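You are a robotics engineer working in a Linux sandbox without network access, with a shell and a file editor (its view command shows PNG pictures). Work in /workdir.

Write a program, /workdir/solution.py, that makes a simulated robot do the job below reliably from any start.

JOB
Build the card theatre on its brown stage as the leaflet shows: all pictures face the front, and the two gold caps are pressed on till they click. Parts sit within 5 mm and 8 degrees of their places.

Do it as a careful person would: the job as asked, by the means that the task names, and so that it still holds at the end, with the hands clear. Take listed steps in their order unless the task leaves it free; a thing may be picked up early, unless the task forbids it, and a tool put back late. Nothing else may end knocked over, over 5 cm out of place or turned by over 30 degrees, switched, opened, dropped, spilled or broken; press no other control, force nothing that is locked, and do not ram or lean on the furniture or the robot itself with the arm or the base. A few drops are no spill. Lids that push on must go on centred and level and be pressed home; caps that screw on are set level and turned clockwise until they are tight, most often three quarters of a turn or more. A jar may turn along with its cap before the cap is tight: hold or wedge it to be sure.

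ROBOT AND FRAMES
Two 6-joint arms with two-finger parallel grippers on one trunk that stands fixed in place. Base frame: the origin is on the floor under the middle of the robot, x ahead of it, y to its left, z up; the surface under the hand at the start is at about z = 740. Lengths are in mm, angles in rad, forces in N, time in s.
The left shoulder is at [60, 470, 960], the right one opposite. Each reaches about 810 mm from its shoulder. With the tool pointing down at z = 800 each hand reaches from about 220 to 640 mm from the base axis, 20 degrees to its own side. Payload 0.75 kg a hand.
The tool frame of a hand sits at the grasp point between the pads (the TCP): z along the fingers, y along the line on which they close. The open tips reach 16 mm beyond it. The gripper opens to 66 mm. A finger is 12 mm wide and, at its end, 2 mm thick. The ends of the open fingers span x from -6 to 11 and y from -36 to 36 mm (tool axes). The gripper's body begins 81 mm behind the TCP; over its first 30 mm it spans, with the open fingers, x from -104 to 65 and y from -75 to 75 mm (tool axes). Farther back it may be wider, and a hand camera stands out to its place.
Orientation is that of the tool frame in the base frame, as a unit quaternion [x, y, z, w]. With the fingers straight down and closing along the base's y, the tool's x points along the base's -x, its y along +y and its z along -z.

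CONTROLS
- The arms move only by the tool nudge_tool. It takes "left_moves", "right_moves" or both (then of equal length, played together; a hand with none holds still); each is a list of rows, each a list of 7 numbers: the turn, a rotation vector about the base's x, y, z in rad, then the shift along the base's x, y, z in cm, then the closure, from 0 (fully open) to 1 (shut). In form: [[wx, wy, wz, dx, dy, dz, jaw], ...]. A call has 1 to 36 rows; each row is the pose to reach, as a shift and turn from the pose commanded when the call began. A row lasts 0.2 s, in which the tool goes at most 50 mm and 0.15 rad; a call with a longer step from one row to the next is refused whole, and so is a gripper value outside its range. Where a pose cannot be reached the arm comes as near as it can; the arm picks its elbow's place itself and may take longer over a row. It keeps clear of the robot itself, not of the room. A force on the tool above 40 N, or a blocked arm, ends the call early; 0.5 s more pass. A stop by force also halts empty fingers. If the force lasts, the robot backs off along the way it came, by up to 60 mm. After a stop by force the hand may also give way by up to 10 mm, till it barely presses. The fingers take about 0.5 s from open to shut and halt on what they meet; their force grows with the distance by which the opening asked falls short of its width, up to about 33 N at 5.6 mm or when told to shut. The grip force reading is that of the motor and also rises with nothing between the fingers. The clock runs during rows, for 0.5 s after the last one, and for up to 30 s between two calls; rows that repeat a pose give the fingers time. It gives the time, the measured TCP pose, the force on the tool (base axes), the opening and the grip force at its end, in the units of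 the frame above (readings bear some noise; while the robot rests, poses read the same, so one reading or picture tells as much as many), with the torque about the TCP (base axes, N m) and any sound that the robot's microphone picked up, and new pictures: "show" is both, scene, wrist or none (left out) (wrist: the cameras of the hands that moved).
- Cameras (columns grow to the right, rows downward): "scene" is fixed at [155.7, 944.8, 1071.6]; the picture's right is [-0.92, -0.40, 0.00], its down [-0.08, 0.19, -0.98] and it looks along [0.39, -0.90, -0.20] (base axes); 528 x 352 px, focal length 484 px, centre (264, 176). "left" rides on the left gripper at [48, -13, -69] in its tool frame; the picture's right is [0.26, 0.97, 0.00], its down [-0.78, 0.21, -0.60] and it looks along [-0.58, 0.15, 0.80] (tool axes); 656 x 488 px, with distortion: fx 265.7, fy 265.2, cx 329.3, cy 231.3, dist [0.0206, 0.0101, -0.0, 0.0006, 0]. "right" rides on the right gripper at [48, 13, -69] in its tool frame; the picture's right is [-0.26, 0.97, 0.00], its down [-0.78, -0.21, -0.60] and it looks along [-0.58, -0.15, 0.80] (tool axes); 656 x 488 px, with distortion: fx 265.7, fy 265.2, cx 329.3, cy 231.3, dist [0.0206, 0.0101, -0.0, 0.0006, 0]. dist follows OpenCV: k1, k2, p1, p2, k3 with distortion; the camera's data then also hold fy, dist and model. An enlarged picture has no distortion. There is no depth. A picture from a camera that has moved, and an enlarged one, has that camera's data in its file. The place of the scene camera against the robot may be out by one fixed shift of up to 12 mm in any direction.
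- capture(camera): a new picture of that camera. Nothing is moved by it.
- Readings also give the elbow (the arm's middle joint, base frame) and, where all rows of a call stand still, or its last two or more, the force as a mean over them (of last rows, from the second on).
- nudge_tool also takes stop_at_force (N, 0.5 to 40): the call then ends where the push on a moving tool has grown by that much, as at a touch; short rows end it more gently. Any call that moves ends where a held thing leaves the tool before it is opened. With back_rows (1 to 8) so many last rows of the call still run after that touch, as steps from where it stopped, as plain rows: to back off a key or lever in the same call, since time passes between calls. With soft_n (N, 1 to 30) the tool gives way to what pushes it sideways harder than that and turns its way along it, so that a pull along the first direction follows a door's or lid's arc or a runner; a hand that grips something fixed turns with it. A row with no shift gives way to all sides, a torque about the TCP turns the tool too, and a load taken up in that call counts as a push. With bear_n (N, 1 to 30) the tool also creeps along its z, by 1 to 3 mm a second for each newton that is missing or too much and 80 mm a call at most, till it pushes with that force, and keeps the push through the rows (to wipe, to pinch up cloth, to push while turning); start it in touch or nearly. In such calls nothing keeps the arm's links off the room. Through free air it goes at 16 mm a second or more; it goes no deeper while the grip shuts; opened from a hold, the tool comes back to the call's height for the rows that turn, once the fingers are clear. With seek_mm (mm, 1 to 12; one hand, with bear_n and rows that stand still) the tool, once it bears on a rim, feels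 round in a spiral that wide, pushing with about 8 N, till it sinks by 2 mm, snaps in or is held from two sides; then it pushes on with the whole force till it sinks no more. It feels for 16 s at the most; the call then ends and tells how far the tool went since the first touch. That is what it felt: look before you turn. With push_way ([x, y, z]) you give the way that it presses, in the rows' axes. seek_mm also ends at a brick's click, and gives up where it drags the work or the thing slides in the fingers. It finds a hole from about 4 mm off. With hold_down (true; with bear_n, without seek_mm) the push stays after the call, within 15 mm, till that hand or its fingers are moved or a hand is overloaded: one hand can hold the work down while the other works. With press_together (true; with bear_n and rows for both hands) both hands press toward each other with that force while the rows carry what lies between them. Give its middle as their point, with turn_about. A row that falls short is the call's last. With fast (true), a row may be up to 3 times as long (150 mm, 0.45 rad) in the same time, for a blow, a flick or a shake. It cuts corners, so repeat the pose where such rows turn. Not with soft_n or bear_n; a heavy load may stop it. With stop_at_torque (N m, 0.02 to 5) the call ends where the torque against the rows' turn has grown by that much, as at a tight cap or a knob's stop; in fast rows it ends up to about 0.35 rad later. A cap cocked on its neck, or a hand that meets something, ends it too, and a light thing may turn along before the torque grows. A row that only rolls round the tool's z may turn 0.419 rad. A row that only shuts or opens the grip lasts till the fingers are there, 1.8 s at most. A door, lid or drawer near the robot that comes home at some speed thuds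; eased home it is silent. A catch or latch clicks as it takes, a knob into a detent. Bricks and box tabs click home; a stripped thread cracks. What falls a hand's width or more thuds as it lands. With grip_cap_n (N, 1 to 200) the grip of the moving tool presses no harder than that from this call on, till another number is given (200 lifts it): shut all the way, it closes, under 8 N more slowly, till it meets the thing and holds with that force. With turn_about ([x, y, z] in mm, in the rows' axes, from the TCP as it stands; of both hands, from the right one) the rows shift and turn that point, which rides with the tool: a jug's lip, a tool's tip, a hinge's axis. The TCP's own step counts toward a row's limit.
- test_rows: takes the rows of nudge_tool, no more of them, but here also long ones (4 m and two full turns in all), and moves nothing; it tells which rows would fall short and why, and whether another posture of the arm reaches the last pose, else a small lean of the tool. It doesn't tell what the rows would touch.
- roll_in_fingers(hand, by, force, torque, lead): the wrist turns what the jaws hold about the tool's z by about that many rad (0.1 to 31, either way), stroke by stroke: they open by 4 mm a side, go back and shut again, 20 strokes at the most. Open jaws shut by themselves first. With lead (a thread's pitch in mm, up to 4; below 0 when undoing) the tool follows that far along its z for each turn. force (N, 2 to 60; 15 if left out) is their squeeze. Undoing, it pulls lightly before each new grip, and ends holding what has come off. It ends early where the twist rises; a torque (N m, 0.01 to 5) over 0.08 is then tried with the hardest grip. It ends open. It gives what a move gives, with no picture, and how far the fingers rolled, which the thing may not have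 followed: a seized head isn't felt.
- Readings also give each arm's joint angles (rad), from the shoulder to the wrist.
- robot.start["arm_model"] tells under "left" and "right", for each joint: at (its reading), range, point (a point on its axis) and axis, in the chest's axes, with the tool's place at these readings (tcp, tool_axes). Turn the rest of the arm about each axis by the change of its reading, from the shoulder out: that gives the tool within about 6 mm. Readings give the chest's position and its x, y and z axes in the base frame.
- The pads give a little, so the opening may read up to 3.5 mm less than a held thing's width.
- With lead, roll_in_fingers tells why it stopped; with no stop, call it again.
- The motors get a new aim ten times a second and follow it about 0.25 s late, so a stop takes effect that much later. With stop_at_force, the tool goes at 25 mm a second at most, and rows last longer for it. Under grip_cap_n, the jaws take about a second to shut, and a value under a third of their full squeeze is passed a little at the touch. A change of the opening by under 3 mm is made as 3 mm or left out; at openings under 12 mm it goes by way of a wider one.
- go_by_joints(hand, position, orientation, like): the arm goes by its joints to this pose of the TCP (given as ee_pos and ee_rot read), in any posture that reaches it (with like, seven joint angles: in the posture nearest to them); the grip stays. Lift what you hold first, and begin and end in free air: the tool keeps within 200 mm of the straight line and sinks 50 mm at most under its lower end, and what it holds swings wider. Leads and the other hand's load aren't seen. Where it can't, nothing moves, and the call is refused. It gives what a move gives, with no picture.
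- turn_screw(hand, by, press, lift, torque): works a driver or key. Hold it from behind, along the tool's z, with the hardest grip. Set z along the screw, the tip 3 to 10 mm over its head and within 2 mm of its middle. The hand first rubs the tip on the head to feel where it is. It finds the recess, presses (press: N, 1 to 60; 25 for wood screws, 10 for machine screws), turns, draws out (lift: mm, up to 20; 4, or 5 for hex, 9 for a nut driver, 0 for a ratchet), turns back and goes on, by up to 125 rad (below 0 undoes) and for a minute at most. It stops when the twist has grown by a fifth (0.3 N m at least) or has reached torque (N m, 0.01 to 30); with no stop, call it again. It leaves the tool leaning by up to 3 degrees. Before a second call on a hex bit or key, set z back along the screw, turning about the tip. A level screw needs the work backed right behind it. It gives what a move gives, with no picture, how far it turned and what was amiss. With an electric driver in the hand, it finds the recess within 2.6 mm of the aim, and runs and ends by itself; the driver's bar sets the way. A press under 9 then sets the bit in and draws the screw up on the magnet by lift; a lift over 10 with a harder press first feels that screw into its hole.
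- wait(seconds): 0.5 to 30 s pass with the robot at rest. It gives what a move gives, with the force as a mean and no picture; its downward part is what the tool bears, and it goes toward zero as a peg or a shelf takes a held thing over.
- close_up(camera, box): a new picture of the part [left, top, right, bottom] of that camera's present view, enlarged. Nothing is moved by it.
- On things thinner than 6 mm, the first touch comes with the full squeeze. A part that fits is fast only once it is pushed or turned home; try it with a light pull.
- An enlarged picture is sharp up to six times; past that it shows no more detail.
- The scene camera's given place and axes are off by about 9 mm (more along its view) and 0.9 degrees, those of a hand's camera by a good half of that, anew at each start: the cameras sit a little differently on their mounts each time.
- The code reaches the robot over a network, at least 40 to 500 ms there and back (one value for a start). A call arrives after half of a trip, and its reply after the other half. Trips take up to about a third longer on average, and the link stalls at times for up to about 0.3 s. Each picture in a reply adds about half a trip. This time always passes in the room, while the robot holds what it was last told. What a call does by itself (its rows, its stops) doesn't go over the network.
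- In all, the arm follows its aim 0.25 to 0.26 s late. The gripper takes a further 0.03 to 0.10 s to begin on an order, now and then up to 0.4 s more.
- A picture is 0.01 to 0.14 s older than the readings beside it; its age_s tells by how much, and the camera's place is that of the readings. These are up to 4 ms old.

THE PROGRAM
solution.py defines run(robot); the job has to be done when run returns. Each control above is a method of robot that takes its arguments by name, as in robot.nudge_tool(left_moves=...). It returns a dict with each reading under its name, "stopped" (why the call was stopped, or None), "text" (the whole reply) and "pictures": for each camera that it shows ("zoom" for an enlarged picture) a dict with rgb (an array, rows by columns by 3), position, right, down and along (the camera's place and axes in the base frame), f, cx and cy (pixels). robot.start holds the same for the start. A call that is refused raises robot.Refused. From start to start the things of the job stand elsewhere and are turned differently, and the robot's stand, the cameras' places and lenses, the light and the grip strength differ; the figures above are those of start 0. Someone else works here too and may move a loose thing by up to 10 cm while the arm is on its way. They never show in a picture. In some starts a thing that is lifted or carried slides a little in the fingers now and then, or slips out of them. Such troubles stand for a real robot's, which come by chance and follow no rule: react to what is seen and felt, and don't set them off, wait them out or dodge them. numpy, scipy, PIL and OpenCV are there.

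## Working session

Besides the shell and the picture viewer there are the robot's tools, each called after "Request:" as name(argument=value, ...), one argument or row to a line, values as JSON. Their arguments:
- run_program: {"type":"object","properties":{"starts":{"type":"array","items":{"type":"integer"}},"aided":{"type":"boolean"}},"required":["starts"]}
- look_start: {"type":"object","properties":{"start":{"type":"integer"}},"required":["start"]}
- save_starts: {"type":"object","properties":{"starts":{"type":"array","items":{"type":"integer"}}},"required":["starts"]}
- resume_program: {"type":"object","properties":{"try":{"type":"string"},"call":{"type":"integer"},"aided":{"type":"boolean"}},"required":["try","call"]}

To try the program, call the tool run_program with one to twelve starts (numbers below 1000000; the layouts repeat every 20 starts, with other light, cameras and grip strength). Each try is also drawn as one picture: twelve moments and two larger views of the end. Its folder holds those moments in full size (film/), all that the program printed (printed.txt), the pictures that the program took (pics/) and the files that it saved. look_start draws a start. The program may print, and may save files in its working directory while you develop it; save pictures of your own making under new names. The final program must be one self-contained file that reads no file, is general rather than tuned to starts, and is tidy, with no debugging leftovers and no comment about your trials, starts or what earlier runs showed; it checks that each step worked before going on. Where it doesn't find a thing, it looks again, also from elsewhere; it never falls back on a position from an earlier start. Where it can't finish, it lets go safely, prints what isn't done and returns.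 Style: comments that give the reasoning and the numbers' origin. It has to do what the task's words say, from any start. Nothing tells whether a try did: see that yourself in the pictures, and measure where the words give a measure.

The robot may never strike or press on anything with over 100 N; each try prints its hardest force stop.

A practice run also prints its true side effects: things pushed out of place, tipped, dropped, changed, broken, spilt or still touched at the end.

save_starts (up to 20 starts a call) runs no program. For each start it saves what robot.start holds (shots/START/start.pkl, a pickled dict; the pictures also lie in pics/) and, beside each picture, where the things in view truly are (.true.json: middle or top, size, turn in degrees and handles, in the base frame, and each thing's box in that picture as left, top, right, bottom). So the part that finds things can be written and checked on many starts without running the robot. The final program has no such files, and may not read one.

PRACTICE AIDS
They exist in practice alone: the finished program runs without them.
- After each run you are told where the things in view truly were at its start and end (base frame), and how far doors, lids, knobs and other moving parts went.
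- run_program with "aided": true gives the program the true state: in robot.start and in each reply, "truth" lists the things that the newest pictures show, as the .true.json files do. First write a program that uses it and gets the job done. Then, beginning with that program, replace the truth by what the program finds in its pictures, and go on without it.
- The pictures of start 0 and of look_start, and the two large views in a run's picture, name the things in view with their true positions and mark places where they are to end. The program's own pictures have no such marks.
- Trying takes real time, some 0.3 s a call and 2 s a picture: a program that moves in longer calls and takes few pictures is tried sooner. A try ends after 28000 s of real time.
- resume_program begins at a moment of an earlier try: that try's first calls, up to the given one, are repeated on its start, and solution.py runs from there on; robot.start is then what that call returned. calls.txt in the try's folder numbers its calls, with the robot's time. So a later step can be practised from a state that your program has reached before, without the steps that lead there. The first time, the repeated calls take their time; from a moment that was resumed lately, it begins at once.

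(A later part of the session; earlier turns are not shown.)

```bash
cd /workdir && cat src/10_geometry.py src/20_kit.py src/25_parts.py
```

```text
import cv2
import numpy as np
from scipy import ndimage
from scipy.spatial.distance import cdist
from scipy.spatial.transform import Rotation

DEG = np.pi / 180
EX, EY, EZ = np.eye(3)


# ----------------------------------------------------------------------------------------------
# Rigid motions: 4 x 4 matrices, lengths in mm
# ----------------------------------------------------------------------------------------------

def unit(v):
    v = np.asarray(v, float)
    return v / np.maximum(np.linalg.norm(v, axis=-1, keepdims=True), 1e-12)


def rot(vector):
    return cv2.Rodrigues(np.asarray(vector, float))[0]


def rotvec(matrix):
    return Rotation.from_matrix(matrix).as_rotvec()


def pose(position=(0, 0, 0), rotation=None):
    T = np.eye(4)
    T[:3, 3] = position
    if rotation is not None:
        T[:3, :3] = rotation
    return T


def inv(T):
    return pose(-T[:3, :3].T @ T[:3, 3], T[:3, :3].T)


def apply(T, points):
    return np.asarray(points, float) @ T[:3, :3].T + T[:3, 3]


def moved(T, step):
    """T shifted by step[:3] and turned about its own origin by step[3:], both in outer axes."""
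    return pose(T[:3, 3] + step[:3], rot(step[3:]) @ T[:3, :3])


def step_between(A, B):
    """The step for which moved(A, step) is B."""
    return np.r_[B[:3, 3] - A[:3, 3], rotvec(B[:3, :3] @ A[:3, :3].T)]


def shifted(T, shift):
    return pose(T[:3, 3] + shift, T[:3, :3])


def turn_about(point, vector):
    R = rot(vector)
    return pose(point - R @ point, R)


def firmness_about(T, frame, mm, degrees):
    """The inverse covariance of a step of T that shifts along and turns about a frame's axes by about so much."""
    R, J = frame[:3, :3], np.zeros((6, 6))
    J[:3, :3], J[3:, 3:], J[:3, 3:] = R, R, np.cross(R.T, T[:3, 3] - frame[:3, 3]).T
    return np.linalg.inv(J @ np.diag(np.r_[mm, np.multiply(degrees, DEG)] ** 2) @ J.T)


# ----------------------------------------------------------------------------------------------
# The arm's kinematics. The lengths are those of robot.start["arm_model"] with all joints at zero.
# ----------------------------------------------------------------------------------------------

UPPER_ARM = np.array([59.56, 0, 300.0])
UPPER_LENGTH = np.linalg.norm(UPPER_ARM)
STRAIGHT_ELBOW = np.arctan2(UPPER_ARM[0], UPPER_ARM[2])
FOREARM = 300.0
WRIST_TO_TCP = 199.74
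FINGERS_DOWN = np.diag([-1.0, 1, -1])


def rot_y(a):
    c, s = np.cos(a), np.sin(a)
    return np.array([[c, 0, s], [0, 1, 0], [-s, 0, c]])


def rot_z(a):
    c, s = np.cos(a), np.sin(a)
    return np.array([[c, -s, 0], [s, c, 0], [0, 0, 1]])


def arm_points(shoulder, q):
    """Elbow, wrist and tool pose for six joint angles."""
    R = rot_z(q[0]) @ rot_y(q[1])
    elbow = shoulder + R @ UPPER_ARM
    R = R @ rot_y(q[2])
    wrist = elbow + FOREARM * R[:, 2]
    R = R @ rot_z(q[3]) @ rot_y(q[4]) @ rot_z(q[5])
    return elbow, wrist, pose(wrist + WRIST_TO_TCP * R[:, 2], R)


def forward(shoulder, q):
    return arm_points(shoulder, q)[2]


def inverse(shoulder, T):
    """Joint angles with the elbow up; beyond the arm's reach, those of the straight arm."""
    w = T[:3, 3] - WRIST_TO_TCP * T[:3, 2] - shoulder
    bend = np.arccos(np.clip((w @ w - UPPER_LENGTH ** 2 - FOREARM ** 2) / (2 * UPPER_LENGTH * FOREARM), -1, 1))
    upper = np.arctan2(np.hypot(w[0], w[1]), w[2]) - np.arctan2(FOREARM * np.sin(bend),
                                                                UPPER_LENGTH + FOREARM * np.cos(bend))
    waist = np.arctan2(w[1], w[0])
    M = (rot_z(waist) @ rot_y(upper + bend)).T @ T[:3, :3]
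    return np.array([waist, upper - STRAIGHT_ELBOW, bend + STRAIGHT_ELBOW, np.arctan2(M[1, 2], M[0, 2]),
                     np.arccos(np.clip(M[2, 2], -1, 1)), np.arctan2(M[2, 1], -M[2, 0])])


# ----------------------------------------------------------------------------------------------
# The kit. Its frame has the origin in the middle of the mat's top, x toward the stage's back, y to
# the left and z up. All sizes are measured in pictures against the mat's 50 mm grid.
# ----------------------------------------------------------------------------------------------

MAT, GRID, PINE, WALNUT, SHADE = (135, 145, 152), (235, 238, 235), (245, 220, 160), (160, 115, 75), (45, 30, 20)
BOARD_DEPTH, BOARD_THICKNESS = 330.0, 16.0
MAT_HEIGHT = 740 + BOARD_THICKNESS
STAGE_TOP, APRON_TOP, RACK_TOP = 18.8, 10.0, 18.0
STAGE_ROWS = -33.0 + 21 * np.arange(7)
GRID_X, GRID_Y = -0.2 + 49.62 * np.arange(-3, 4), 49.85 * np.arange(-7.5, 8)
RACK_ROWS = -110.0 + 55 * np.arange(5)
# Solid blocks as (x from, x to, y from, y to, top): stage, apron, two racks and the stage's four cleats.
STAGE = (-45, 104.4, -109.4, 109.4, STAGE_TOP)
APRON = (-75, -45, -110, 110, APRON_TOP)
RACKS = [(-124, 124, 157, 387, RACK_TOP), (-124, 124, -387, -157, RACK_TOP)]
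CLEATS = [(-83, -76, -17, 17, 9), (106, 113, -17, 17, 9), (-2, 32, 111, 118, 9), (-2, 32, -118, -111, 9)]
BLOCKS = [STAGE, APRON] + RACKS + CLEATS
PEG = (-60.0, 35.0, 18.0)
# A slot is flanked by two stripes of colour: row, middle, length, colour.
MARKS = [(0, 80, 30, (245, 80, 70)), (0, -80, 30, (245, 80, 70)), (1, 0, 100, (105, 175, 250)),
         (2, -30, 16, (200, 240, 110)), (2, 22, 20, (255, 230, 100)), (3, 58, 34, (120, 220, 90)),
         (3, -58, 34, (120, 220, 90)), (4, 0, 80, (80, 235, 215)), (5, -58, 22, (255, 165, 90)),
         (5, -8, 28, (250, 250, 250)), (5, 50, 22, (255, 180, 225)), (6, 0, 160, (220, 240, 252))]
STRIPE = (2.7, 6.5)
SEAM = 2.15


class Edges:
    """Points on edges that a camera can find.

    point, along: where the edge is and its direction; inward: toward the side that has the colour
    inner; outer: the other side's colour (NaN if it can be anything); width: 0 for a step, else the
    width of a line of the colour inner; face, hidden: normals of faces that have to look toward and away
    from the camera for the edge to appear so (0 for none).
    """
    FIELDS = ("point", "along", "inward", "inner", "outer", "width", "face", "hidden")

    def __init__(self, parts):
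        for i, name in enumerate(self.FIELDS):
            setattr(self, name, np.concatenate([part[i] for part in parts]))

    @staticmethod
    def line(a, b, inward, inner, outer=None, width=0.0, face=(0, 0, 0), hidden=(0, 0, 0), spacing=2.5, trim=0.7):
        a, b = np.asarray(a, float), np.asarray(b, float)
        length = np.linalg.norm(b - a)
        n = max(1, int((length - 2 * trim) / spacing))
        at = trim + (length - 2 * trim) * (np.arange(n) + 0.5) / n
        outer = [np.nan] * 3 if outer is None else outer
        rest = [np.tile(np.asarray(v, float), (n, 1)) for v in (unit(b - a), inward, inner, outer, face, hidden)]
        return [a + at[:, None] * unit(b - a), *rest[:4], np.full(n, width), *rest[4:]]

    def pick(self, which):
        return Edges([[getattr(self, name)[which] for name in self.FIELDS]])


def kit_edges():
    line, parts = Edges.line, []
    for x in GRID_X:
        parts.append(line((x, -385, 0), (x, 385, 0), EX, GRID, MAT, 1.0, spacing=4))
    for y in GRID_Y:
        parts.append(line((-155, y, 0), (155, y, 0), EY, GRID, MAT, 1.0))
    for row, y, length, colour in MARKS:
        x, y0, y1, z = STAGE_ROWS[row], y - length / 2, y + length / 2, STAGE_TOP
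        for s in (-1, 1):
            near, far = x + s * STRIPE[0], x + s * STRIPE[1]
            parts.append(line((far, y0, z), (far, y1, z), -s * EX, colour, WALNUT))
            parts.append(line((near, y0, z), (near, y1, z), s * EX, colour, SHADE, spacing=5))
            parts.append(line((near, y0, z), (far, y0, z), EY, colour, WALNUT, spacing=0.8, trim=1.0))
            parts.append(line((near, y1, z), (far, y1, z), -EY, colour, WALNUT, spacing=0.8, trim=1.0))
    for row, x in enumerate(STAGE_ROWS):
        ends = [-110] + sorted(y + s * (n / 2 + 3) for r, y, n, _ in MARKS if r == row for s in (-1, 1)) + [110]
        for y0, y1 in zip(ends[::2], ends[1::2]):
            for s in (-SEAM, SEAM):
                parts.append(line((x + s, y0, STAGE_TOP), (x + s, y1, STAGE_TOP), EX, SHADE, WALNUT, 0.6, spacing=6))
    for block in [STAGE, APRON] + RACKS:
        x0, x1, y0, y1, z = block
        wood = PINE if block in RACKS else WALNUT
        for a, b, out in (((x0, y0), (x0, y1), -EX), ((x1, y0), (x1, y1), EX),
                          ((x0, y0), (x1, y0), -EY), ((x0, y1), (x1, y1), EY)):
            if a[0] == b[0] == STAGE[0]:
                continue
            parts.append(line((*a, z), (*b, z), -out, wood, MAT, hidden=out))
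            parts.append(line((*a, z), (*b, z), -out, wood, np.multiply(wood, 0.6), face=out))
    for x0, x1, y0, y1, z in RACKS:
        for x in RACK_ROWS:
            for s in (-SEAM, SEAM):
                parts.append(line((x + s, y0, z), (x + s, y1, z), EX, (190, 150, 80), PINE, 0.6, spacing=5))
    return Edges(parts)


def kit_colours():
    """Points on the kit's upper faces with their colours, for finding it roughly."""
    points, colours = [], []
    for x in np.arange(-152, 160, 16.0):
        for y in np.arange(-216, 220, 16.0):
            under = [b for b in BLOCKS if b[0] < x < b[1] and b[2] < y < b[3]]
            if not any(abs(x - STAGE_ROWS[r]) < 8 and abs(y - m) < n / 2 + 2 for r, m, n, _ in MARKS):
                points.append((x, y, under[0][4] if under else 0))
                colours.append(MAT if not under else WALNUT if under[0] in (STAGE, APRON) else PINE)
    for row, middle, length, colour in MARKS:
        for y in np.linspace(3 - length / 2, length / 2 - 3, int(length / 8) + 1):
            for s in (-1, 1):
                points.append((STAGE_ROWS[row] + s * np.mean(STRIPE), middle + y, STAGE_TOP))
                colours.append(0.7 * np.array(colour) + 0.3 * np.array(WALNUT))
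    return np.array(points), np.array(colours, float)


KIT_EDGES = kit_edges()
KIT_POINTS, KIT_COLOURS = kit_colours()

# The finger, measured from its outline at three openings: its end lies 16 mm beyond the TCP, spans x from
# -1.4 to 8.6 mm and is 1.6 mm thick; the slopes are per mm behind the end. The pads meet at their ends.
OPENING, FINGER_END = 66.0, 16.0
PINCH = np.array([3.6, 0, FINGER_END])
PAD_SLOPE = 0.0914


def finger_corner(side, gap, near, outside, back):
    """A corner of one finger's cross-section, so far back from its end, in the tool frame."""
    x = 8.57 + 0.214 * back if near else -1.4 - 0.3415 * back
    y = gap / 2 + (1.62 + 0.405 * back if outside else PAD_SLOPE * back)
    return np.array([x, side * y, FINGER_END - back])


def finger_edges(gap):
    parts, dark, light = [], (30, 30, 30), (190, 180, 160)
    for s in (-1, 1):
        middle = np.mean([finger_corner(s, gap, n, o, b) for n in (0, 1) for o in (0, 1) for b in (0, 12)], 0)
        for a, b in (((1, 1, 3), (1, 1, 38)), ((0, 0, 2), (0, 0, 38)), ((0, 0, 0), (1, 0, 0))):
            a, b = finger_corner(s, gap, *a), finger_corner(s, gap, *b)
            inward = middle - a - unit(b - a) * ((middle - a) @ unit(b - a))
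            parts.append(Edges.line(a, b, unit(inward), dark, light, spacing=1.0))
    return Edges(parts)


# ----------------------------------------------------------------------------------------------
# The parts. A card's frame has the origin in the middle of its lower edge and the kit's axes when
# the card stands upright with its picture to the front. Outlines are (to the right, up) in mm.
# ----------------------------------------------------------------------------------------------

def oval(u, v, half_width, half_height=None, corners=16, phase=0.0):
    a = 2 * np.pi * (np.arange(corners) + phase) / corners
    return np.c_[u + half_width * np.cos(a), v + (half_height or half_width) * np.sin(a)]


def mirrored(*right_half, u=0.0):
    """The outline whose right half is given from the bottom up."""
    half = np.array(right_half, float)
    return np.r_[half, (half * [-1, 1])[half[:, 0] > 0][::-1]] + [u, 0]


def notch(u, top):
    """A V-mouthed notch in a top edge, from right to left."""
    return [(u + 4.5, top), (u + 1.4, top - 4), (u + 1.4, top - NOTCH_DEPTH), (u - 1.4, top - NOTCH_DEPTH),
            (u - 1.4, top - 4), (u - 4.5, top)]


class Part:
    """pose: where it was last seen, in the kit's frame; goal: its place; seat: the middle of the edge that it
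    rests on there; entry: how far that edge sinks in."""
    pose = None
    seat = np.zeros(3)
    built = False
    # Up to this lean a card goes all the way into its slot.
    UPRIGHT = 3 * DEG

    def __init__(self, name, goal, entry):
        self.name, self.goal, self.entry = name, goal, entry

    def above_goal(self, height, lean=0.0):
        """Its pose with the seat that high above the mouth of its place, leaning toward its picture's side."""
        return self.goal @ pose(EZ * (self.entry + height)) @ turn_about(self.seat, -lean * EY)

    def sinks(self, lean):
        """How deep it is lowered before it is let go. Below its bevel, a slot is 0.7 mm wider than a card."""
        return min(self.entry - 1.5, self.seat[2] + 1.5 + 0.7 / max(lean, 1e-3))


class Card(Part):
    """A 2 mm card, given as coloured polygons (counter-clockwise) that are painted in their order."""
    PIXELS_PER_MM = 4
    thickness, opening, most_askew = 2.0, 15.0, 18 * DEG

    def __init__(self, name, goal, entry, shapes, seat=0.0):
        super().__init__(name, goal, entry)
        self.seat, self.most_lean = seat * EZ, (40 if goal[2, 3] < STAGE_TOP else 9) * DEG
        shapes = [(colour, np.asarray(outline, float)) for colour, outline in shapes]
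        corners = np.concatenate([outline for _, outline in shapes])
        self.low, self.high = corners.min(0) - 30, corners.max(0) + 30
        self.middle = np.array([0, 0, corners[:, 1].max() / 2])
        self.foot = np.abs(corners[corners[:, 1] < 8, 0]).max()
        layers = np.zeros(self._cell(self.high)[::-1] + 1, np.uint8)
        for i, (_, outline) in enumerate(shapes):
            cv2.fillPoly(layers, [self._cell(outline).astype(np.int32)], i + 1)
        self.field = (ndimage.distance_transform_edt(layers == 0) - ndimage.distance_transform_edt(layers))
        self.field /= self.PIXELS_PER_MM
        colours = np.array([[np.nan] * 3] + [colour for colour, _ in shapes])
        lines = []
        for colour, outline in shapes:
            outline = np.c_[-np.ones(len(outline)), -outline[:, 0], outline[:, 1]]
            for a, b in zip(outline, np.roll(outline, -1, 0)):
                lines.append(Edges.line(a, b, unit(np.cross(b - a, EX)), colour, spacing=1.5))
        edges = Edges(lines)
        inner, edges.outer = (colours[self._look_up(layers, edges.point + s * edges.inward)] for s in (0.55, -0.55))
        self.front = edges.pick((inner == edges.inner).all(1) & (inner != edges.outer).any(1))
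        self.rim = self.front.pick(np.isnan(self.front.outer[:, 0]))
        self.points = self.rim.point[np.unique(self.rim.point // 6, axis=0, return_index=True)[1]] * [0, 1, 1]
        self.radius = np.linalg.norm(self.points - self.middle, axis=1).max()

    def _cell(self, flat):
        return np.round((np.clip(flat, self.low, self.high) - self.low) * self.PIXELS_PER_MM).astype(int)

    def _look_up(self, table, points):
        cell = self._cell(points[..., 1:] * [-1, 1])
        return table[cell[..., 1], cell[..., 0]]

    def outside(self, points):
        """How far outside the outline points lie, seen from the front; below 0 inside."""
        flat = points[..., 1:] * [-1, 1]
        return self._look_up(self.field, points) + np.linalg.norm(flat - np.clip(flat, self.low, self.high), axis=-1)

    distance_to_rim = outside

    def distance(self, points):
        return np.hypot(np.maximum(self.outside(points), 0), np.maximum(np.abs(points[..., 0]) - 1, 0))

    def hides(self, eye, points):
        hidden = np.zeros(len(points), bool)
        for x in (-2, 0, 2):
            share = (x - points[:, 0]) / (eye[0] - points[:, 0] + 1e-9)
            hidden |= (share > 0) & (share < 1) & (self.outside(points + share[:, None] * (eye - points)) < 1.5)
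        return hidden

    def edges(self, eye):
        return self.front.pick(unit(eye - self.front.point)[:, 0] < -0.04)

    def grips(self, sign):
        """Tool poses in the card's frame that pinch it flat, with the camera on the lower side."""
        depths = np.arange(-150.0, 150)
        for tilt in np.arange(0, 81, 8) * DEG:
            R = rot(-sign * tilt * EX) @ rot_z(-sign * 90 * DEG) @ FINGERS_DOWN
            for aside in np.arange(-120, 121, 2 if self.radius < 60 else 6):
                line = self.middle + aside * R[:, 0] + depths[:, None] * R[:, 2]
                depth = depths - depths[np.argmax(self.outside(line) < 0)]
                # The finger's 10 mm wide end, and the 7 mm behind it that the pads press, lie all on card.
                pad = [self.outside(line + x * R[:, 0] + z * R[:, 2]) for x in (-5, 0, 5) for z in (0, -3.5, -7)]
                for least, most in ((10, 15), (16, 26)):
                    good = (np.max(pad, 0) < -1) & (depth >= least) & (depth <= most)
                    if good.any():
                        yield pose(line[good.argmax()] - R @ PINCH, R)


class Cap(Part):
    """A domed cap; its frame has the origin in the middle of its open end."""
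    GOLD = (190, 140, 40)
    # Radius and height along its side.
    PROFILE = np.array([(9, 0), (9, 4), (9, 8), (9, 11), (7.6, 14.5), (5, 17), (0, 18)], float)
    middle, radius, foot, thickness = np.array([0, 0, 9.0]), 13.0, 4.0, 18.0
    opening, most_askew, most_lean = 40.0, 0.0, 0.0
    points = np.r_[np.c_[oval(0, 0, 9), np.zeros(16)], [(0, 0, 18)]]

    def distance_to_rim(self, point):
        return -15

    def distance(self, points):
        return np.hypot(np.maximum(np.hypot(points[..., 0], points[..., 1]) - 9, 0),
                        np.maximum(np.abs(points[..., 2] - 9) - 9, 0))

    def hides(self, eye, points):
        way = unit(eye - points)
        along = np.maximum(((self.middle - points) * way).sum(1), 0)
        return np.linalg.norm(points + along[:, None] * way - self.middle, axis=1) < self.radius

    def edges(self, eye):
        """Its outline as seen from the eye: the convex hull of rings round it."""
        rings = np.concatenate([np.c_[oval(0, 0, r, corners=48), np.full(48, z)] for r, z in self.PROFILE])
        sight = unit(self.middle - eye)
        across = np.linalg.svd(sight[None])[2][1:]
        flat = (rings - eye) @ across.T / ((rings - eye) @ sight)[:, None]
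        hull = rings[cv2.convexHull(1000 * flat.astype(np.float32), returnPoints=False).ravel()]
        lines = []
        for a, b in zip(hull, np.roll(hull, -1, 0)):
            inward = np.cross(b - a, unit(a - eye))
            if np.linalg.norm(inward) > 0.3:
                lines.append(Edges.line(a, b, unit(inward) * np.sign(inward @ (self.middle - a)), self.GOLD,
                                        spacing=1.0, trim=0))
        return Edges(lines)

    def grips(self, sign):
        for tilt in np.arange(0, 49, 4) * DEG:
            R = rot_y(-tilt) @ FINGERS_DOWN
            yield pose(8.5 * EZ - R @ (PINCH - 4 * EZ), R)


SLOT_DEPTH, NOTCH_DEPTH, WALL_HEIGHT, RAIL_HEIGHT, EAR_HEIGHT, RAIL_Y = 14.0, 9.0, 135.0, 27.0, 24.0, 78.0


def waves(colour, count, top):
    middles = 20 * np.arange(count)[::-1] - 10 * (count - 1)
    crest = ((10, -6), (6, -1.5), (0, 0), (-6, -1.5))
    outline = [(-10 * count, 0), (10 * count, 0)] + [(u + du, top + dv) for u in middles for du, dv in crest]
    foam = [mirrored((0, top - 5), (4, top - 5.6), (7.7, top - 8), (7.7, top - 6.3), (4, top - 3.7), (0, top - 3), u=u)
            for u in middles]
    return [(colour, outline + [(-10 * count, top - 6)])] + [((225, 235, 230), f) for f in foam]


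def duck():
    yellow = (240, 180, 10)
    return [(yellow, [(-10, 0), (10, 0), (10, 29.3), (15.8, 34.6), (15.8, 41), (13.2, 43.8), (15.7, 44.7), (19.1, 49),
                      (19.1, 54.5), (15.7, 59), (10.6, 60.6), (5.6, 59), (2.4, 54.5), (2.4, 48.3), (0, 48.7),
                      (-10, 46.8), (-13.6, 43.7), (-22, 50), (-16, 38), (-16, 34.6), (-10, 29.3)]),
            ((245, 120, 35), [(19.1, 48.5), (26.5, 49.8), (19.1, 54)]), ((205, 140, 20), oval(-2, 38, 9, 5))]


def frog():
    green = (70, 135, 50)
    return ([(green, mirrored((8, 0), (8, 28.4), (14.2, 34.5), (14.2, 42), (9, 47.5), (0, 50.2))),
             ((175, 200, 120), oval(0, 34, 7, 5))]
            + [(colour, oval(u, 50.2, r, corners=n, phase=0.5)) for u in (-7, 7)
               for colour, r, n in ((green, 5, 8), ((215, 215, 200), 3.6, 16), ((35, 32, 25), 1.8, 12))])


def boat():
    return [((210, 208, 192), mirrored((14, 0), (14, 49.5), (0, 74))),
            ((190, 50, 40), mirrored((14, 36), (24, 49.5)))]


def reeds():
    stalks = ((-11, 68.7), (0, 60.7), (11, 53))
    return ([((75, 140, 55), [(-17, 0), (17, 0), (17, 50), (15, 59), (11, 63.5), (7, 59), (5.5, 50), (4, 67), (0, 71.3),
                              (-4, 67), (-5.5, 53), (-7, 75), (-11, 79.3), (-15, 75), (-17, 52)])]
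            + [((50, 80, 35), mirrored((0.7, 4), (0.7, v), u=u)) for u, v in stalks]
            + [((125, 80, 45), oval(u, v, 3, 8)) for u, v in stalks])


def tree(crown, dots):
    return ([((135, 85, 48), mirrored((11, 0), (11, 60))), (crown, oval(0, 74, 22, corners=12, phase=0.5)),
             (crown, mirrored((0, 51), (6, 51.8), (11, 53.8), (11, 60)))]
            + [(dots, oval(u, v, 2.9)) for u, v in oval(0, 74, 13, corners=6, phase=0.287)])


def backdrop():
    top = [(100, WALL_HEIGHT)] + notch(RAIL_Y, WALL_HEIGHT)
    return [((185, 220, 238), mirrored((100, 40), *top)),
            ((120, 185, 70), [(-100, 40), (100, 40), (100, 55), (80, 59.6), (60, 61), (40, 59.6), (22, 56), (11, 52),
                              (0, 58.7), (-25, 66.8), (-50, 69.4), (-75, 66.8), (-100, 58.7)]),
            ((60, 135, 190), mirrored((80, 0), (80, 15), (100, 15), (100, 40)))]


def arch():
    return ([((225, 55, 45), mirrored((0, 100), (40, 100), (65, 70), (65, 0), (95, 0), (95, 15), (100, 15),
                                      (100, WALL_HEIGHT), *notch(RAIL_Y, WALL_HEIGHT))),
             ((250, 200, 70), mirrored((100, 108), (100, 111)))]
            + [((250, 200, 70), oval(u, 120, 3)) for u in range(-60, 61, 15)])


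def rail():
    return [((135, 85, 48), mirrored((78, 0), (78, RAIL_HEIGHT), *notch(21, RAIL_HEIGHT)))]


def bunting(colour, flags):
    return ([(colour, mirrored((75, 0), (75, EAR_HEIGHT), (90, EAR_HEIGHT), (90, 38)))]
            + [(flags, mirrored((0, 4), (7, 22), u=u)) for u in range(-63, 64, 18)])


def leaflet():
    """The parts in the order of the leaflet's steps, with their places."""
    floor = STAGE_TOP - SLOT_DEPTH
    rails = floor + WALL_HEIGHT - NOTCH_DEPTH

    def slotted(name, row, y, shapes):
        return Card(name, pose((STAGE_ROWS[row], y, floor)), SLOT_DEPTH, shapes)

    def hung(name, row, shapes):
        goal = pose((STAGE_ROWS[row], 0, rails + RAIL_HEIGHT - NOTCH_DEPTH - EAR_HEIGHT))
        return Card(name, goal, NOTCH_DEPTH + EAR_HEIGHT, shapes, EAR_HEIGHT)

    def roof(name, s):
        return Card(name, pose((STAGE_ROWS[3], s * RAIL_Y, rails), rot_z(s * 90 * DEG)), NOTCH_DEPTH, rail())

    return [Cap("right cap", pose((PEG[0], -PEG[1], APRON_TOP)), PEG[2] - APRON_TOP),
            Cap("left cap", pose((PEG[0], PEG[1], APRON_TOP)), PEG[2] - APRON_TOP),
            slotted("blue waves", 1, 0, waves((50, 110, 190), 5, 30)),
            slotted("teal waves", 4, 0, waves((50, 160, 140), 4, 38)),
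            slotted("boat", 5, -8, boat()), slotted("frog", 2, -30, frog()), slotted("duck", 2, 22, duck()),
            slotted("left reeds", 3, 58, reeds()), slotted("right reeds", 3, -58, reeds()),
            slotted("autumn tree", 5, -58, tree((245, 125, 40), (220, 55, 45))),
            slotted("blossom tree", 5, 50, tree((245, 160, 185), (250, 250, 245))),
            slotted("backdrop", 6, 0, backdrop()), slotted("arch", 0, 0, arch()),
            roof("right rail", -1), roof("left rail", 1),
            hung("purple bunting", 4, bunting((140, 80, 155), (235, 170, 30))),
            hung("cream bunting", 2, bunting((235, 220, 165), (205, 50, 40)))]
```

```bash
cd /workdir && cat src/30_vision.py src/40_arm.py src/45_hand.py
```

```text
# ----------------------------------------------------------------------------------------------
# Pictures: fitting known shapes to edges
# ----------------------------------------------------------------------------------------------

class View:
    """One picture with its lens. `place` is the camera's pose in the kit's frame, once that is known."""

    def __init__(self, picture):
        self.rgb = picture["rgb"].astype(np.float32)
        self.f = np.array([picture["f"], picture.get("fy", picture["f"])])
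        self.centre = np.array([picture["cx"], picture["cy"]]) - 0.5
        self.dist = np.array(picture.get("dist", np.zeros(5)), float)
        self.size = np.array(self.rgb.shape[1::-1])
        self.place = np.eye(4)
        self.blind = np.zeros(self.rgb.shape[:2], np.uint8)

    def project(self, points):
        """Pixels of points given in the camera's frame."""
        z = np.maximum(points[..., 2], 1e-3)
        x, y = np.clip(points[..., 0] / z, -9, 9), np.clip(points[..., 1] / z, -9, 9)
        k1, k2, p1, p2, k3 = self.dist
        r2 = np.minimum(x * x + y * y, 3)
        g = 1 + r2 * (k1 + r2 * (k2 + r2 * k3))
        bent = np.stack([x * g + 2 * p1 * x * y + p2 * (r2 + 2 * x * x),
                         y * g + p1 * (r2 + 2 * y * y) + 2 * p2 * x * y], -1)
        return bent * self.f + self.centre

    def pixels(self, points):
        return self.project(apply(inv(self.place), points))

    def rays(self, pixels):
        flat = ((np.asarray(pixels, float) - self.centre) / self.f).reshape(-1, 1, 2)
        flat = cv2.undistortPoints(flat, np.eye(3), self.dist).reshape(-1, 2)
        return unit(np.c_[flat, np.ones(len(flat))]) @ self.place[:3, :3].T

    def shows(self, pixels, margin=4):
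        inside = ((pixels > margin) & (pixels < self.size - 1 - margin)).all(-1)
        at = np.clip(pixels, 0, self.size - 1).astype(int)
        return inside & (self.blind[at[..., 1], at[..., 0]] == 0)

    def sample(self, pixels, image=None):
        pixels = pixels.astype(np.float32)
        return cv2.remap(self.rgb if image is None else image, pixels[..., 0], pixels[..., 1], cv2.INTER_LINEAR,
                         borderMode=cv2.BORDER_REPLICATE)

    def mask_fingers(self, mount, gap):
        """Mark the hand's own fingers, from 3 mm outside their outline, as a part that shows nothing."""
        for s in (-1, 1):
            corners = [finger_corner(s, gap, n, o, b) for n in (0, 1) for o in (0, 1) for b in range(0, 77, 4)]
            corners = np.array(corners + [(32, s * (gap / 2 + y), -48) for y in (6, 24)])
            corners[:, 1] = s * np.minimum(s * corners[:, 1], gap / 2 + 25)
            hull = cv2.convexHull(np.clip(self.project(apply(inv(mount), corners)), -5000, 5000).astype(np.int32))
            cv2.fillConvexPoly(self.blind, hull, 1)
        self.blind = cv2.dilate(self.blind, np.ones((2 * int(self.f[0] / 65) + 1,) * 2, np.uint8))


def behind_blocks(eye, points, blocks=BLOCKS):
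    """Which points of the kit's frame the kit's own blocks hide from the eye."""
    hidden = np.zeros(len(points), bool)
    way = eye - points
    way[np.abs(way) < 1e-9] = 1e-9
    for x0, x1, y0, y1, top in blocks:
        a, b = (np.array([x0, y0, -1]) - points) / way, (np.array([x1, y1, top - 0.3]) - points) / way
        hidden |= np.maximum(np.minimum(a, b).max(1), 0) < np.maximum(a, b).min(1)
    return hidden


class Search:
    """The edges of one body in one view: for each point, how edge-like the picture is across it."""
    PITCH = 0.5

    def __init__(self, view, edges, to_camera, reach):
        self.view = view
        eye = inv(to_camera)[:3, 3]
        sight = unit(eye - edges.point)
        cam = apply(to_camera, edges.point)
        at = view.project(cam)
        keep = (cam[:, 2] > 20) & view.shows(at)
        keep &= ((sight * edges.face).sum(1) >= 0.04 * np.abs(edges.face).max(1))
        keep &= ((sight * edges.hidden).sum(1) <= 0)
        edges, cam, at = edges.pick(keep), cam[keep], at[keep]
        R = to_camera[:3, :3]
        along = view.project(cam + 0.1 * edges.along @ R.T) - at
        inward = view.project(cam + 0.1 * edges.inward @ R.T) - at
        normal = unit(along)[:, ::-1] * [1, -1]
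        scale = (normal * inward).sum(1) / 0.1
        normal *= -np.sign(scale)[:, None]
        # Points that crowd within 3 px tell the same; lines much under a pixel wide flicker.
        key = np.c_[at // 3, np.round(normal * 1.4)].astype(int)
        keep = np.zeros(len(at), bool)
        keep[np.unique(key, axis=0, return_index=True)[1]] = True
        keep &= (edges.width == 0) | (edges.width * np.abs(scale) > 0.55)
        self.edges, self.at, self.normal, scale = edges.pick(keep), at[keep], normal[keep], np.abs(scale[keep])
        self.count = len(self.at)
        self.offsets, self.strength = np.zeros((self.count, 3)), np.zeros((self.count, 3))
        if self.count:
            self._find_peaks(reach, self.edges.width * scale)

    def _find_peaks(self, reach, widths):
        e, pad = self.edges, 14
        steps = np.arange(-int(reach / self.PITCH) - pad, int(reach / self.PITCH) + pad + 1) * self.PITCH
        line = self.at[:, None] + steps[None, :, None] * self.normal[:, None]
        tangent = (self.normal[:, ::-1] * [1, -1])[:, None]
        colours = sum(self.view.sample(line + k * tangent) for k in (-1, 0, 1)) / 3
        slope = ndimage.gaussian_filter1d(colours, 1.6, axis=1, order=1) * 5
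        size = np.linalg.norm(slope, axis=2)
        contrast = unit(np.nan_to_num(e.outer - e.inner))[:, None]
        score = size * np.clip(2.5 * (slope * contrast).sum(2) / (size + 1e-6) - 0.75, 0, 1)
        # Against an unknown background only the hue on the inner side can be tested.
        free = np.isnan(e.outer[:, 0])
        off_hue = np.linalg.norm(unit(colours + 25) - unit(e.inner + 25)[:, None], axis=2)
        inside, outside = np.roll(off_hue, 4, 1), np.roll(off_hue, -4, 1)
        score[free] = size[free]
        trust = np.where(free[:, None], np.exp(-(inside / 0.25) ** 2) * np.clip(1 + 15 * (outside - inside), 0.1, 1), 1)
        bright = ndimage.gaussian_filter1d(-(colours * contrast).sum(2), 1.6, axis=1)
        for lo, hi, k in ((0, 2, 4), (2, 4, 7), (4, 99, 12)):
            some = (widths > lo) & (widths <= hi)
            b = ndimage.gaussian_filter1d(bright[some], k / 5, axis=1)
            left, right = b - np.roll(b, k, 1), b - np.roll(b, -k, 1)
            score[some] = left + right
            trust[some] = np.clip(4 * np.minimum(left, right) / (np.abs(left + right) + 1e-6) - 0.6, 0, 1)
        peak = (score > np.roll(score, 1, 1)) & (score >= np.roll(score, -1, 1)) & self.view.shows(line, 1)
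        peak[:, :pad] = peak[:, -pad:] = False
        merit = np.where(peak, score * trust, 0)
        best = np.argsort(-merit, axis=1)[:, :3].clip(1, len(steps) - 2)
        before, top, after = (np.take_along_axis(score, best + k, 1) for k in (-1, 0, 1))
        fine = np.clip(0.5 * (before - after) / np.minimum(before - 2 * top + after, -1e-6), -1, 1)
        self.offsets = steps[best] + self.PITCH * fine
        # Grain and wood pattern reach a contrast of about 10 grey levels.
        merit = np.maximum(np.take_along_axis(merit, best, 1) - 10, 0)
        self.strength = merit / (merit + 20) * np.sqrt(merit / (merit[:, :1] + 1e-6))

    def misfit(self, to_camera, spread):
        """For each point: the distance in px to its likeliest edge, and how far to trust that."""
        now = ((self.view.project(apply(to_camera, self.edges.point)) - self.at) * self.normal).sum(1)
        gaps = self.offsets - now[:, None]
        weights = self.strength / (1 + (gaps / (2 * spread)) ** 2) ** 2
        best = weights.argmax(1)[:, None]
        return np.take_along_axis(gaps, best, 1)[:, 0], np.take_along_axis(weights, best, 1)[:, 0]

    def slopes(self, camera, body):
        """How each point's offset changes with a step of the body, as moved() takes it."""
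        points = apply(body, self.edges.point)
        cam = apply(inv(camera), points)
        at = self.view.project(cam)
        g = np.stack([((self.view.project(cam + 0.01 * camera[k, :3]) - at) * self.normal).sum(1) / 0.01
                      for k in range(3)], 1)
        return np.c_[g, np.cross(points - body[:3, 3], g)]


class Fit:
    """A body's pose fitted to its edges in some views.

    sights: (view, the camera's pose, edges); guess and firmness: the pose expected and the inverse of its
    covariance; reaches: how far to search in each round, in px of a picture that isn't enlarged.
    """

    def __init__(self, sights, guess, firmness, reaches, start=None):
        self.pose = guess if start is None else start
        for reach in reaches:
            searches = [(Search(view, edges, inv(camera) @ self.pose, reach * max(1, view.f[0] / 400)), camera)
                        for view, camera, edges in sights]
            searches = [(s, camera) for s, camera in searches if s.count]
            for spread in np.geomspace(reach / 2, max(reach / 8, 0.35), 5):
                self.firmness, pull = firmness.copy(), firmness @ step_between(self.pose, guess)
                for s, camera in searches:
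                    px = spread * max(1, s.view.f[0] / 500)
                    gap, weight = s.misfit(inv(camera) @ self.pose, px)
                    # Neighbouring points share their errors, so four of them count as one.
                    J, weight = s.slopes(camera, self.pose), weight / (4 * px ** 2)
                    self.firmness += J.T @ (J * weight[:, None])
                    pull += J.T @ (weight * gap)
                self.pose = moved(self.pose, np.linalg.solve(self.firmness, pull))
        self.searches, self.expected, self.found = searches, 0, 0
        for s, camera in searches:
            px = max(1, s.view.f[0] / 500)
            gap, weight = s.misfit(inv(camera) @ self.pose, px)
            s.hit = (np.abs(gap) < 0.9 * px) & (weight > 0.1)
            self.expected += s.count
            self.found += int(s.hit.sum())
        self.share = self.found / max(self.expected, 1)


def colour_features(rgb):
    log = np.log(rgb + 20)
    return np.stack([log[..., 0] - log[..., 1], log[..., 1] - log[..., 2], 0.3 * log.mean(-1)], -1).astype(np.float32)


def likeness(view, features, kits):
    """How well the kit's colours match the picture, for each of many poses of it in the camera's frame."""
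    wanted, out = colour_features(KIT_COLOURS), []
    for some in np.array_split(kits, len(kits) // 500 + 1):
        cam = np.einsum("nij,pj->npi", some[:, :3, :3], KIT_POINTS, optimize=True) + some[:, None, :3, 3]
        at = view.project(cam)
        seen = (view.shows(at, 0) & (cam[..., 2] > 20))[..., None]
        count = seen.sum(1, keepdims=True) + 1e-6
        a, b = view.sample(at, features) * seen, wanted * seen
        a, b = (a - a.sum(1, keepdims=True) / count) * seen, (b - b.sum(1, keepdims=True) / count) * seen
        match = (a * b).sum((1, 2)) / np.sqrt((a * a).sum((1, 2)) * (b * b).sum((1, 2)) + 1e-6)
        out.append(match * (count.ravel() / len(KIT_POINTS)) ** 0.3)
    return np.concatenate(out)


def match_colours(view, kit, spread, rng):
    """Improve a rough pose of the kit in the camera's frame by random search; spread is in the kit's axes."""
    mean, root = np.zeros(6), np.diag(spread)
    px_per_mm = view.f[0] / np.linalg.norm(kit[:3, 3])
    for blur in (9, 9, 6, 6, 4, 4, 3, 3, 2, 2, 1.5, 1.5, 1.5, 1.5):
        features = colour_features(cv2.GaussianBlur(view.rgb, (0, 0), blur * px_per_mm))
        steps = mean + rng.standard_normal((400, 6)) @ root.T
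        score = likeness(view, features, np.array([kit @ moved(np.eye(4), s) for s in steps]))
        best = steps[np.argsort(0.002 * ((steps / spread) ** 2).sum(1) - score)[:40]]
        root = np.linalg.cholesky((best - mean).T @ (best - mean) / len(best) + np.diag(spread * 0.02) ** 2)
        mean = best.mean(0)
    return kit @ moved(np.eye(4), mean)


def find_mount(picture, gap, mount):
    """The camera's true pose in the tool's frame, from the outline of the black fingers in its picture."""
    view = View(picture)
    view.rgb = np.repeat(2 * np.clip(view.rgb.max(2, keepdims=True), 0, 110), 3, axis=2)
    firmness = np.diag(1 / np.array([6, 6, 6, 0.5 * DEG, 0.5 * DEG, 0.5 * DEG]) ** 2)
    edges = finger_edges(gap)
    fits = [Fit([(view, np.eye(4), edges)], inv(mount), firmness, (40, 16, 6, 3), shifted(inv(mount), shift))
            for shift in np.r_[np.zeros((1, 3)), 7 * np.eye(3), -7 * np.eye(3)]]
    fit = Fit([(View(picture), np.eye(4), edges)], inv(mount), firmness, (3, 2), max(fits, key=lambda f: f.found).pose)
    return inv(fit.pose), fit.share


def evidence(view, edges, poses, hidden, blur):
    """For each of many poses of a body: how much of its edges the picture shows within about `blur` mm."""
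    edges = edges.pick(slice(None, None, len(edges.point) // 120 + 1))
    reach = np.median(np.linalg.norm(poses[:, :3, 3] - view.place[:3, 3], axis=1))
    image = cv2.GaussianBlur(view.rgb, (0, 0), max(0.4 * blur * view.f[0] / reach, 0.5))
    to_camera = inv(view.place) @ poses
    at = [view.project((edges.point + s * edges.inward) @ to_camera[:, :3, :3].transpose(0, 2, 1)
                       + to_camera[:, None, :3, 3]) for s in (blur, -blur)]
    inner, outer = (view.sample(a, image) for a in at)
    seen = view.shows(at[0]) & ~hidden(edges.point)
    hue = np.exp(-(np.linalg.norm(unit(inner + 25) - unit(edges.inner + 25), axis=2) / 0.16) ** 2)
    way = (unit(outer - inner) * unit(np.nan_to_num(edges.outer - edges.inner))).sum(2)
    way = np.where(np.isnan(edges.outer[:, 0]), 1, np.clip(2 * way - 0.5, 0, 1))
    score = hue * way * np.tanh(np.linalg.norm(outer - inner, axis=2) / 45) ** 2
    return (score * seen).sum(1) / np.maximum(seen.sum(1), 0.5 * len(edges.point))

# ----------------------------------------------------------------------------------------------
# One arm, in the terms of its own readings
# ----------------------------------------------------------------------------------------------

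class Setback(Exception):
    """A step didn't work out."""


class Arm:
    """Moves an arm so that its reading, not just its command, gets where it should.

    A joint sags under the arm's weight, and follows its command only once that is ahead by more than its
    friction allows. Both are added to the commands.
    """
    # Fitted to commands and readings in free air: rad per mm of the weight's lever, and rad to either side.
    SAG = np.array([0, 41, 36, 95, 65, 0]) * 1e-6
    PLAY = np.array([5.2, 14.3, 9.2, 3.6, 2.6, 6.0]) * 1e-3
    # The straight arm's wrist is 605.8 mm from the shoulder; a row beyond that would end its call.
    LONGEST = 604.5

    def __init__(self, robot, side):
        self.robot, self.side = robot, side
        self.sign = 1 if side == "left" else -1
        self.signs = np.array([-self.sign, 1, 1, -self.sign, 1, -self.sign])
        model = robot.start["arm_model"][side]
        self.shoulder = np.round(robot.start["chest position"]) + model["point"][1]
        self.jaw, self.aim = 0.0, None
        self.note(robot.start)

    def note(self, reply):
        """Take in a reading. The angles come in steps of 1.5 mrad, so they are refined with the tool's pose."""
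        self.reply, self.gap = reply, reply[self.side + "_finger_gap"]
        q = np.array(reply[self.side + "_joint angles"])[[0, 1, 3, 4, 5, 6]] * self.signs
        read = pose(reply[self.side + "_ee_pos"], Rotation.from_quat(reply[self.side + "_ee_rot"]).as_matrix())
        T, noise = forward(self.shoulder, q), np.array([0.1] * 3 + [0.001] * 3)
        J = np.array([step_between(T, forward(self.shoulder, q + 1e-5 * e)) / noise / 1e-5 for e in np.eye(6)])
        self.q = q + np.linalg.solve(J @ J.T + np.eye(6) / 0.0006 ** 2, J @ (step_between(T, read) / noise))
        self.pose = forward(self.shoulder, self.q)

    def sag(self, q):
        def height(angles):
            return apply(forward(self.shoulder, angles), -100 * EZ)[2]

        return self.SAG * (np.array([height(q + 1e-4 * e) for e in np.eye(6)]) - height(q)) / 1e-4

    def within_reach(self, T):
        wrist = T[:3, 3] - WRIST_TO_TCP * T[:3, 2] - self.shoulder
        return shifted(T, -unit(wrist) * max(np.linalg.norm(wrist) - self.LONGEST, 0))

    def set_aim(self):
        """Rows count from the commanded pose, which no reading tells; a move by the joints sets it."""
        self.aim = self.within_reach(forward(self.shoulder, self.q + self.sag(self.q)))
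        self.note(self.robot.go_by_joints(hand=self.side, position=self.aim[:3, 3].tolist(),
                                          orientation=Rotation.from_matrix(self.aim[:3, :3]).as_quat().tolist(),
                                          like=list(self.reply[self.side + "_joint angles"])))

    def send(self, aims, **options):
        """Command these poses, one row each. Returns whether they all ran."""
        for first in range(0, len(aims), 36):
            some = [self.within_reach(T) for T in aims[first:first + 36]]
            steps = [step_between(self.aim, T) for T in some]
            rows = [np.r_[s[3:], s[:3] / 10, self.jaw].tolist() for s in steps]
            self.note(self.robot.nudge_tool(**{self.side + "_moves": rows}, **options))
            self.aim = some[-1]
            if self.reply["stopped"] or "bear_n" in options:
                self.aim = self.pose
                return False
        return True

    def follow(self, poses, insist=0.0, **options):
        """Make the reading pass through these poses, one row each.

        insist: the share of the joints' present lag beyond their play that is taken to last.
        """
        aims, q = [self.aim], self.q
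        lag = inverse(self.shoulder, self.aim) - q - self.sag(q)
        ahead = np.clip(lag, -self.PLAY, self.PLAY)
        extra = insist * (lag - ahead)
        for T in poses:
            turn = inverse(self.shoulder, T) - q
            share = np.clip(np.abs(turn) / 0.0007 - 0.3, 0, 1)
            q, ahead = q + turn, ahead + share * (np.sign(turn) * self.PLAY - ahead)
            aims += line_to(aims[-1], forward(self.shoulder, q + self.sag(q) + ahead + extra), 48, 0.145)
        return self.send(aims[1:], **options)

    def nudge(self, point, shift, insist=0.0):
        """Shift a point of the tool by a few mm. A commanded turn comes in jerks, so the command only shifts."""
        sag = self.sag(self.q)
        lag = inverse(self.shoulder, self.aim) - self.q - sag
        sag = sag + insist * (lag - np.clip(lag, -self.PLAY, self.PLAY))

        def outcome(offset):
            wanted = inverse(self.shoulder, shifted(self.aim, offset)) - sag
            return np.clip(self.q, wanted - self.PLAY, wanted + self.PLAY)

        goal, offset, best = apply(self.pose, point) + shift, np.array(shift, float), (np.inf, None)
        for _ in range(80):
            miss = goal - apply(forward(self.shoulder, outcome(offset)), point)
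            if np.linalg.norm(miss) < best[0]:
                best = np.linalg.norm(miss), offset
            if best[0] < 0.1:
                break
            offset = offset + 0.5 * miss
        return self.send(line_to(self.aim, shifted(self.aim, best[1]), 4, 1))


def line_to(A, B, mm, rad):
    """Poses from A (left out) straight to B, at most so far apart."""
    step = step_between(A, B)
    n = int(max(np.linalg.norm(step[:3]) / mm, np.linalg.norm(step[3:]) / rad)) + 1
    return [moved(A, step * k / n) for k in range(1, n + 1)]

# ----------------------------------------------------------------------------------------------
# The hands, in the kit's frame
# ----------------------------------------------------------------------------------------------

class Calibration:
    """A Kalman filter, fed by every picture, for what ties the readings to the kit's frame.

    The state: a step of the kit's pose, then for each arm the errors of its six joint readings and a step of
    its tool. The wrist's readings are out by some degrees, the other joints' by about half a degree.
    """
    ARM = [0.009] * 3 + [0.035] * 3 + [1.0] * 3 + [0.006] * 3
    # What such a model leaves unexplained from one posture to the next.
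    REST = np.array([0.5] * 3 + [0.002] * 3)

    def __init__(self):
        self.kit, self.state = pose((500, 0, MAT_HEIGHT)), np.zeros(30)
        self.covariance = np.diag(np.array([30, 30, 6, 0.003, 0.003, 0.08] + 2 * self.ARM) ** 2)

    def kit_pose(self):
        return moved(self.kit, self.state[:6])


class Hand(Arm):
    """An arm with its fingers and camera. load: the part that it holds; grip: that part's pose in the tool frame."""
    # Up to this distance between shoulder and wrist the arm can still be steered finely.
    STRETCH = 597.0

    def __init__(self, robot, side, calibration):
        super().__init__(robot, side)
        self.calibration, self.own = calibration, slice(6, 18) if side == "left" else slice(18, 30)
        picture = robot.start["pictures"][side]
        u, _, v = np.linalg.svd(np.array([picture["right"], picture["down"], picture["along"]]).T)
        self.mount = inv(self.pose) @ pose(picture["position"], u @ v)
        self.rest, self.rest_at = np.zeros(6), np.zeros(3)
        self.load = self.grip = None

    def true_pose(self, state):
        own = state[self.own]
        return (inv(moved(self.calibration.kit, state[:6])) @ forward(self.shoulder, self.q + own[:6])
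                @ moved(np.eye(4), own[6:]))

    def rest_near(self, T):
        """What the last picture showed beyond the model; it holds only near where it was taken."""
        return self.rest * np.exp(-(np.linalg.norm(T[:3, 3] - self.rest_at) / 80) ** 2)

    @property
    def tool(self):
        T = self.true_pose(self.calibration.state)
        return moved(T, self.rest_near(T))

    def in_base(self, T):
        return self.calibration.kit_pose() @ T @ inv(moved(np.eye(4), self.calibration.state[self.own][6:]))

    def joints_for(self, T):
        return inverse(self.shoulder, self.in_base(moved(T, -self.rest_near(T)))) - self.calibration.state[self.own][:6]

    def to_wrist(self, T):
        """From the shoulder to the wrist, for one tool pose or many."""
        return T[..., :3, 3] - WRIST_TO_TCP * T[..., :3, 2] - apply(inv(self.calibration.kit_pose()), self.shoulder)

    def stretch(self, T):
        return np.linalg.norm(self.to_wrist(T), axis=-1)

    def drawn_in(self, T):
        return shifted(T, -unit(self.to_wrist(T) * [1, 1, 0]) * max(self.stretch(T) - self.STRETCH - 2, 0))

    def at_ease(self, T):
        """Whether a pose is well inside the joints' ranges and away from the straight wrist."""
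        q = self.joints_for(T)
        return (self.stretch(T) < self.STRETCH + 4 and np.linalg.norm(self.to_wrist(T)[:2]) > 150 and q[1] < 1.2
                and abs(q[3]) < 2.4 and 0.2 < q[4] < 2.12 and abs(q[5]) < 2.9)

    def move(self, poses, **options):
        if not self.follow([forward(self.shoulder, self.joints_for(T)) for T in poses], **options):
            raise Setback(f"the {self.side} arm was stopped: {self.reply['stopped']}")

    def go_straight(self, T, mm=6):
        self.move(line_to(self.tool, T, mm, mm / 150))

    def shift_point(self, point, goal):
        """Bring a point of the tool's frame to a place a few mm away."""
        if not self.nudge(point, self.calibration.kit_pose()[:3, :3] @ (goal - apply(self.tool, point))):
            raise Setback(f"the {self.side} arm was stopped: {self.reply['stopped']}")

    def open_to(self, gap):
        self.jaw = 1 - gap / OPENING
        self.send([self.aim])

    def rest_a_moment(self):
        self.note(self.robot.wait(seconds=0.5))

    def body(self, gap):
        """Balls (x, y, z, radius) that cover the hand, in the tool's frame."""
        fingers = [(*np.mean([finger_corner(s, gap, n, outside, back) for n in near], 0), 0.05 * back)
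                   for s in (-1, 1) for back in (0, 4, 8, 14, 21, 30, 40, 50) for outside in (0, 1)
                   for near in ([0], [1], [0, 1])]
        knuckles = [(x, s * (gap / 2 + 13), z, 14) for s in (-1, 1) for x in (-11, 11) for z in (-44, -60)]
        rail = [(x, y, -86, 19) for x in (-6, 6) for y in range(-60, 61, 15)]
        camera = [(50, -13 * self.sign, -78, 17), (30, -13 * self.sign, -82, 10)]
        housing = [(x, y, z, 27) for x, z in ((-85, -112), (-62, -124)) for y in (-5, 5)]
        wrist = [(-6, 0, z, 35) for z in range(-200, -119, 20)]
        return np.array(fingers + knuckles + rail + camera + housing + wrist)

    def balls(self, T=None, body=None):
        """The hand and forearm in the kit's frame."""
        T, body = self.tool if T is None else T, self.body(self.gap) if body is None else body
        elbow, wrist, _ = arm_points(self.shoulder, inverse(self.shoulder, self.in_base(T)))
        forearm = apply(inv(self.calibration.kit_pose()), np.linspace(wrist, elbow, 9))
        return np.r_[np.c_[apply(T, body[:, :3]), body[:, 3]], np.c_[forearm, np.full(9, 38)]]


def gap_between(a, b):
    return (cdist(a[:, :3], b[:, :3]) - a[:, 3:] - b[:, 3]).min()


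def behind_balls(eye, points, balls):
    way, far = unit(points - eye), np.linalg.norm(points - eye, axis=1)
    centres = balls[:, :3] - eye
    along = way @ centres.T
    near_ray = (centres ** 2).sum(1) - along ** 2 < (balls[:, 3] + np.clip(3 + 2 * balls[:, 3], 0, 6)) ** 2
    return (near_ray & (along > 0) & (along < far[:, None] + 3)).any(1)
```

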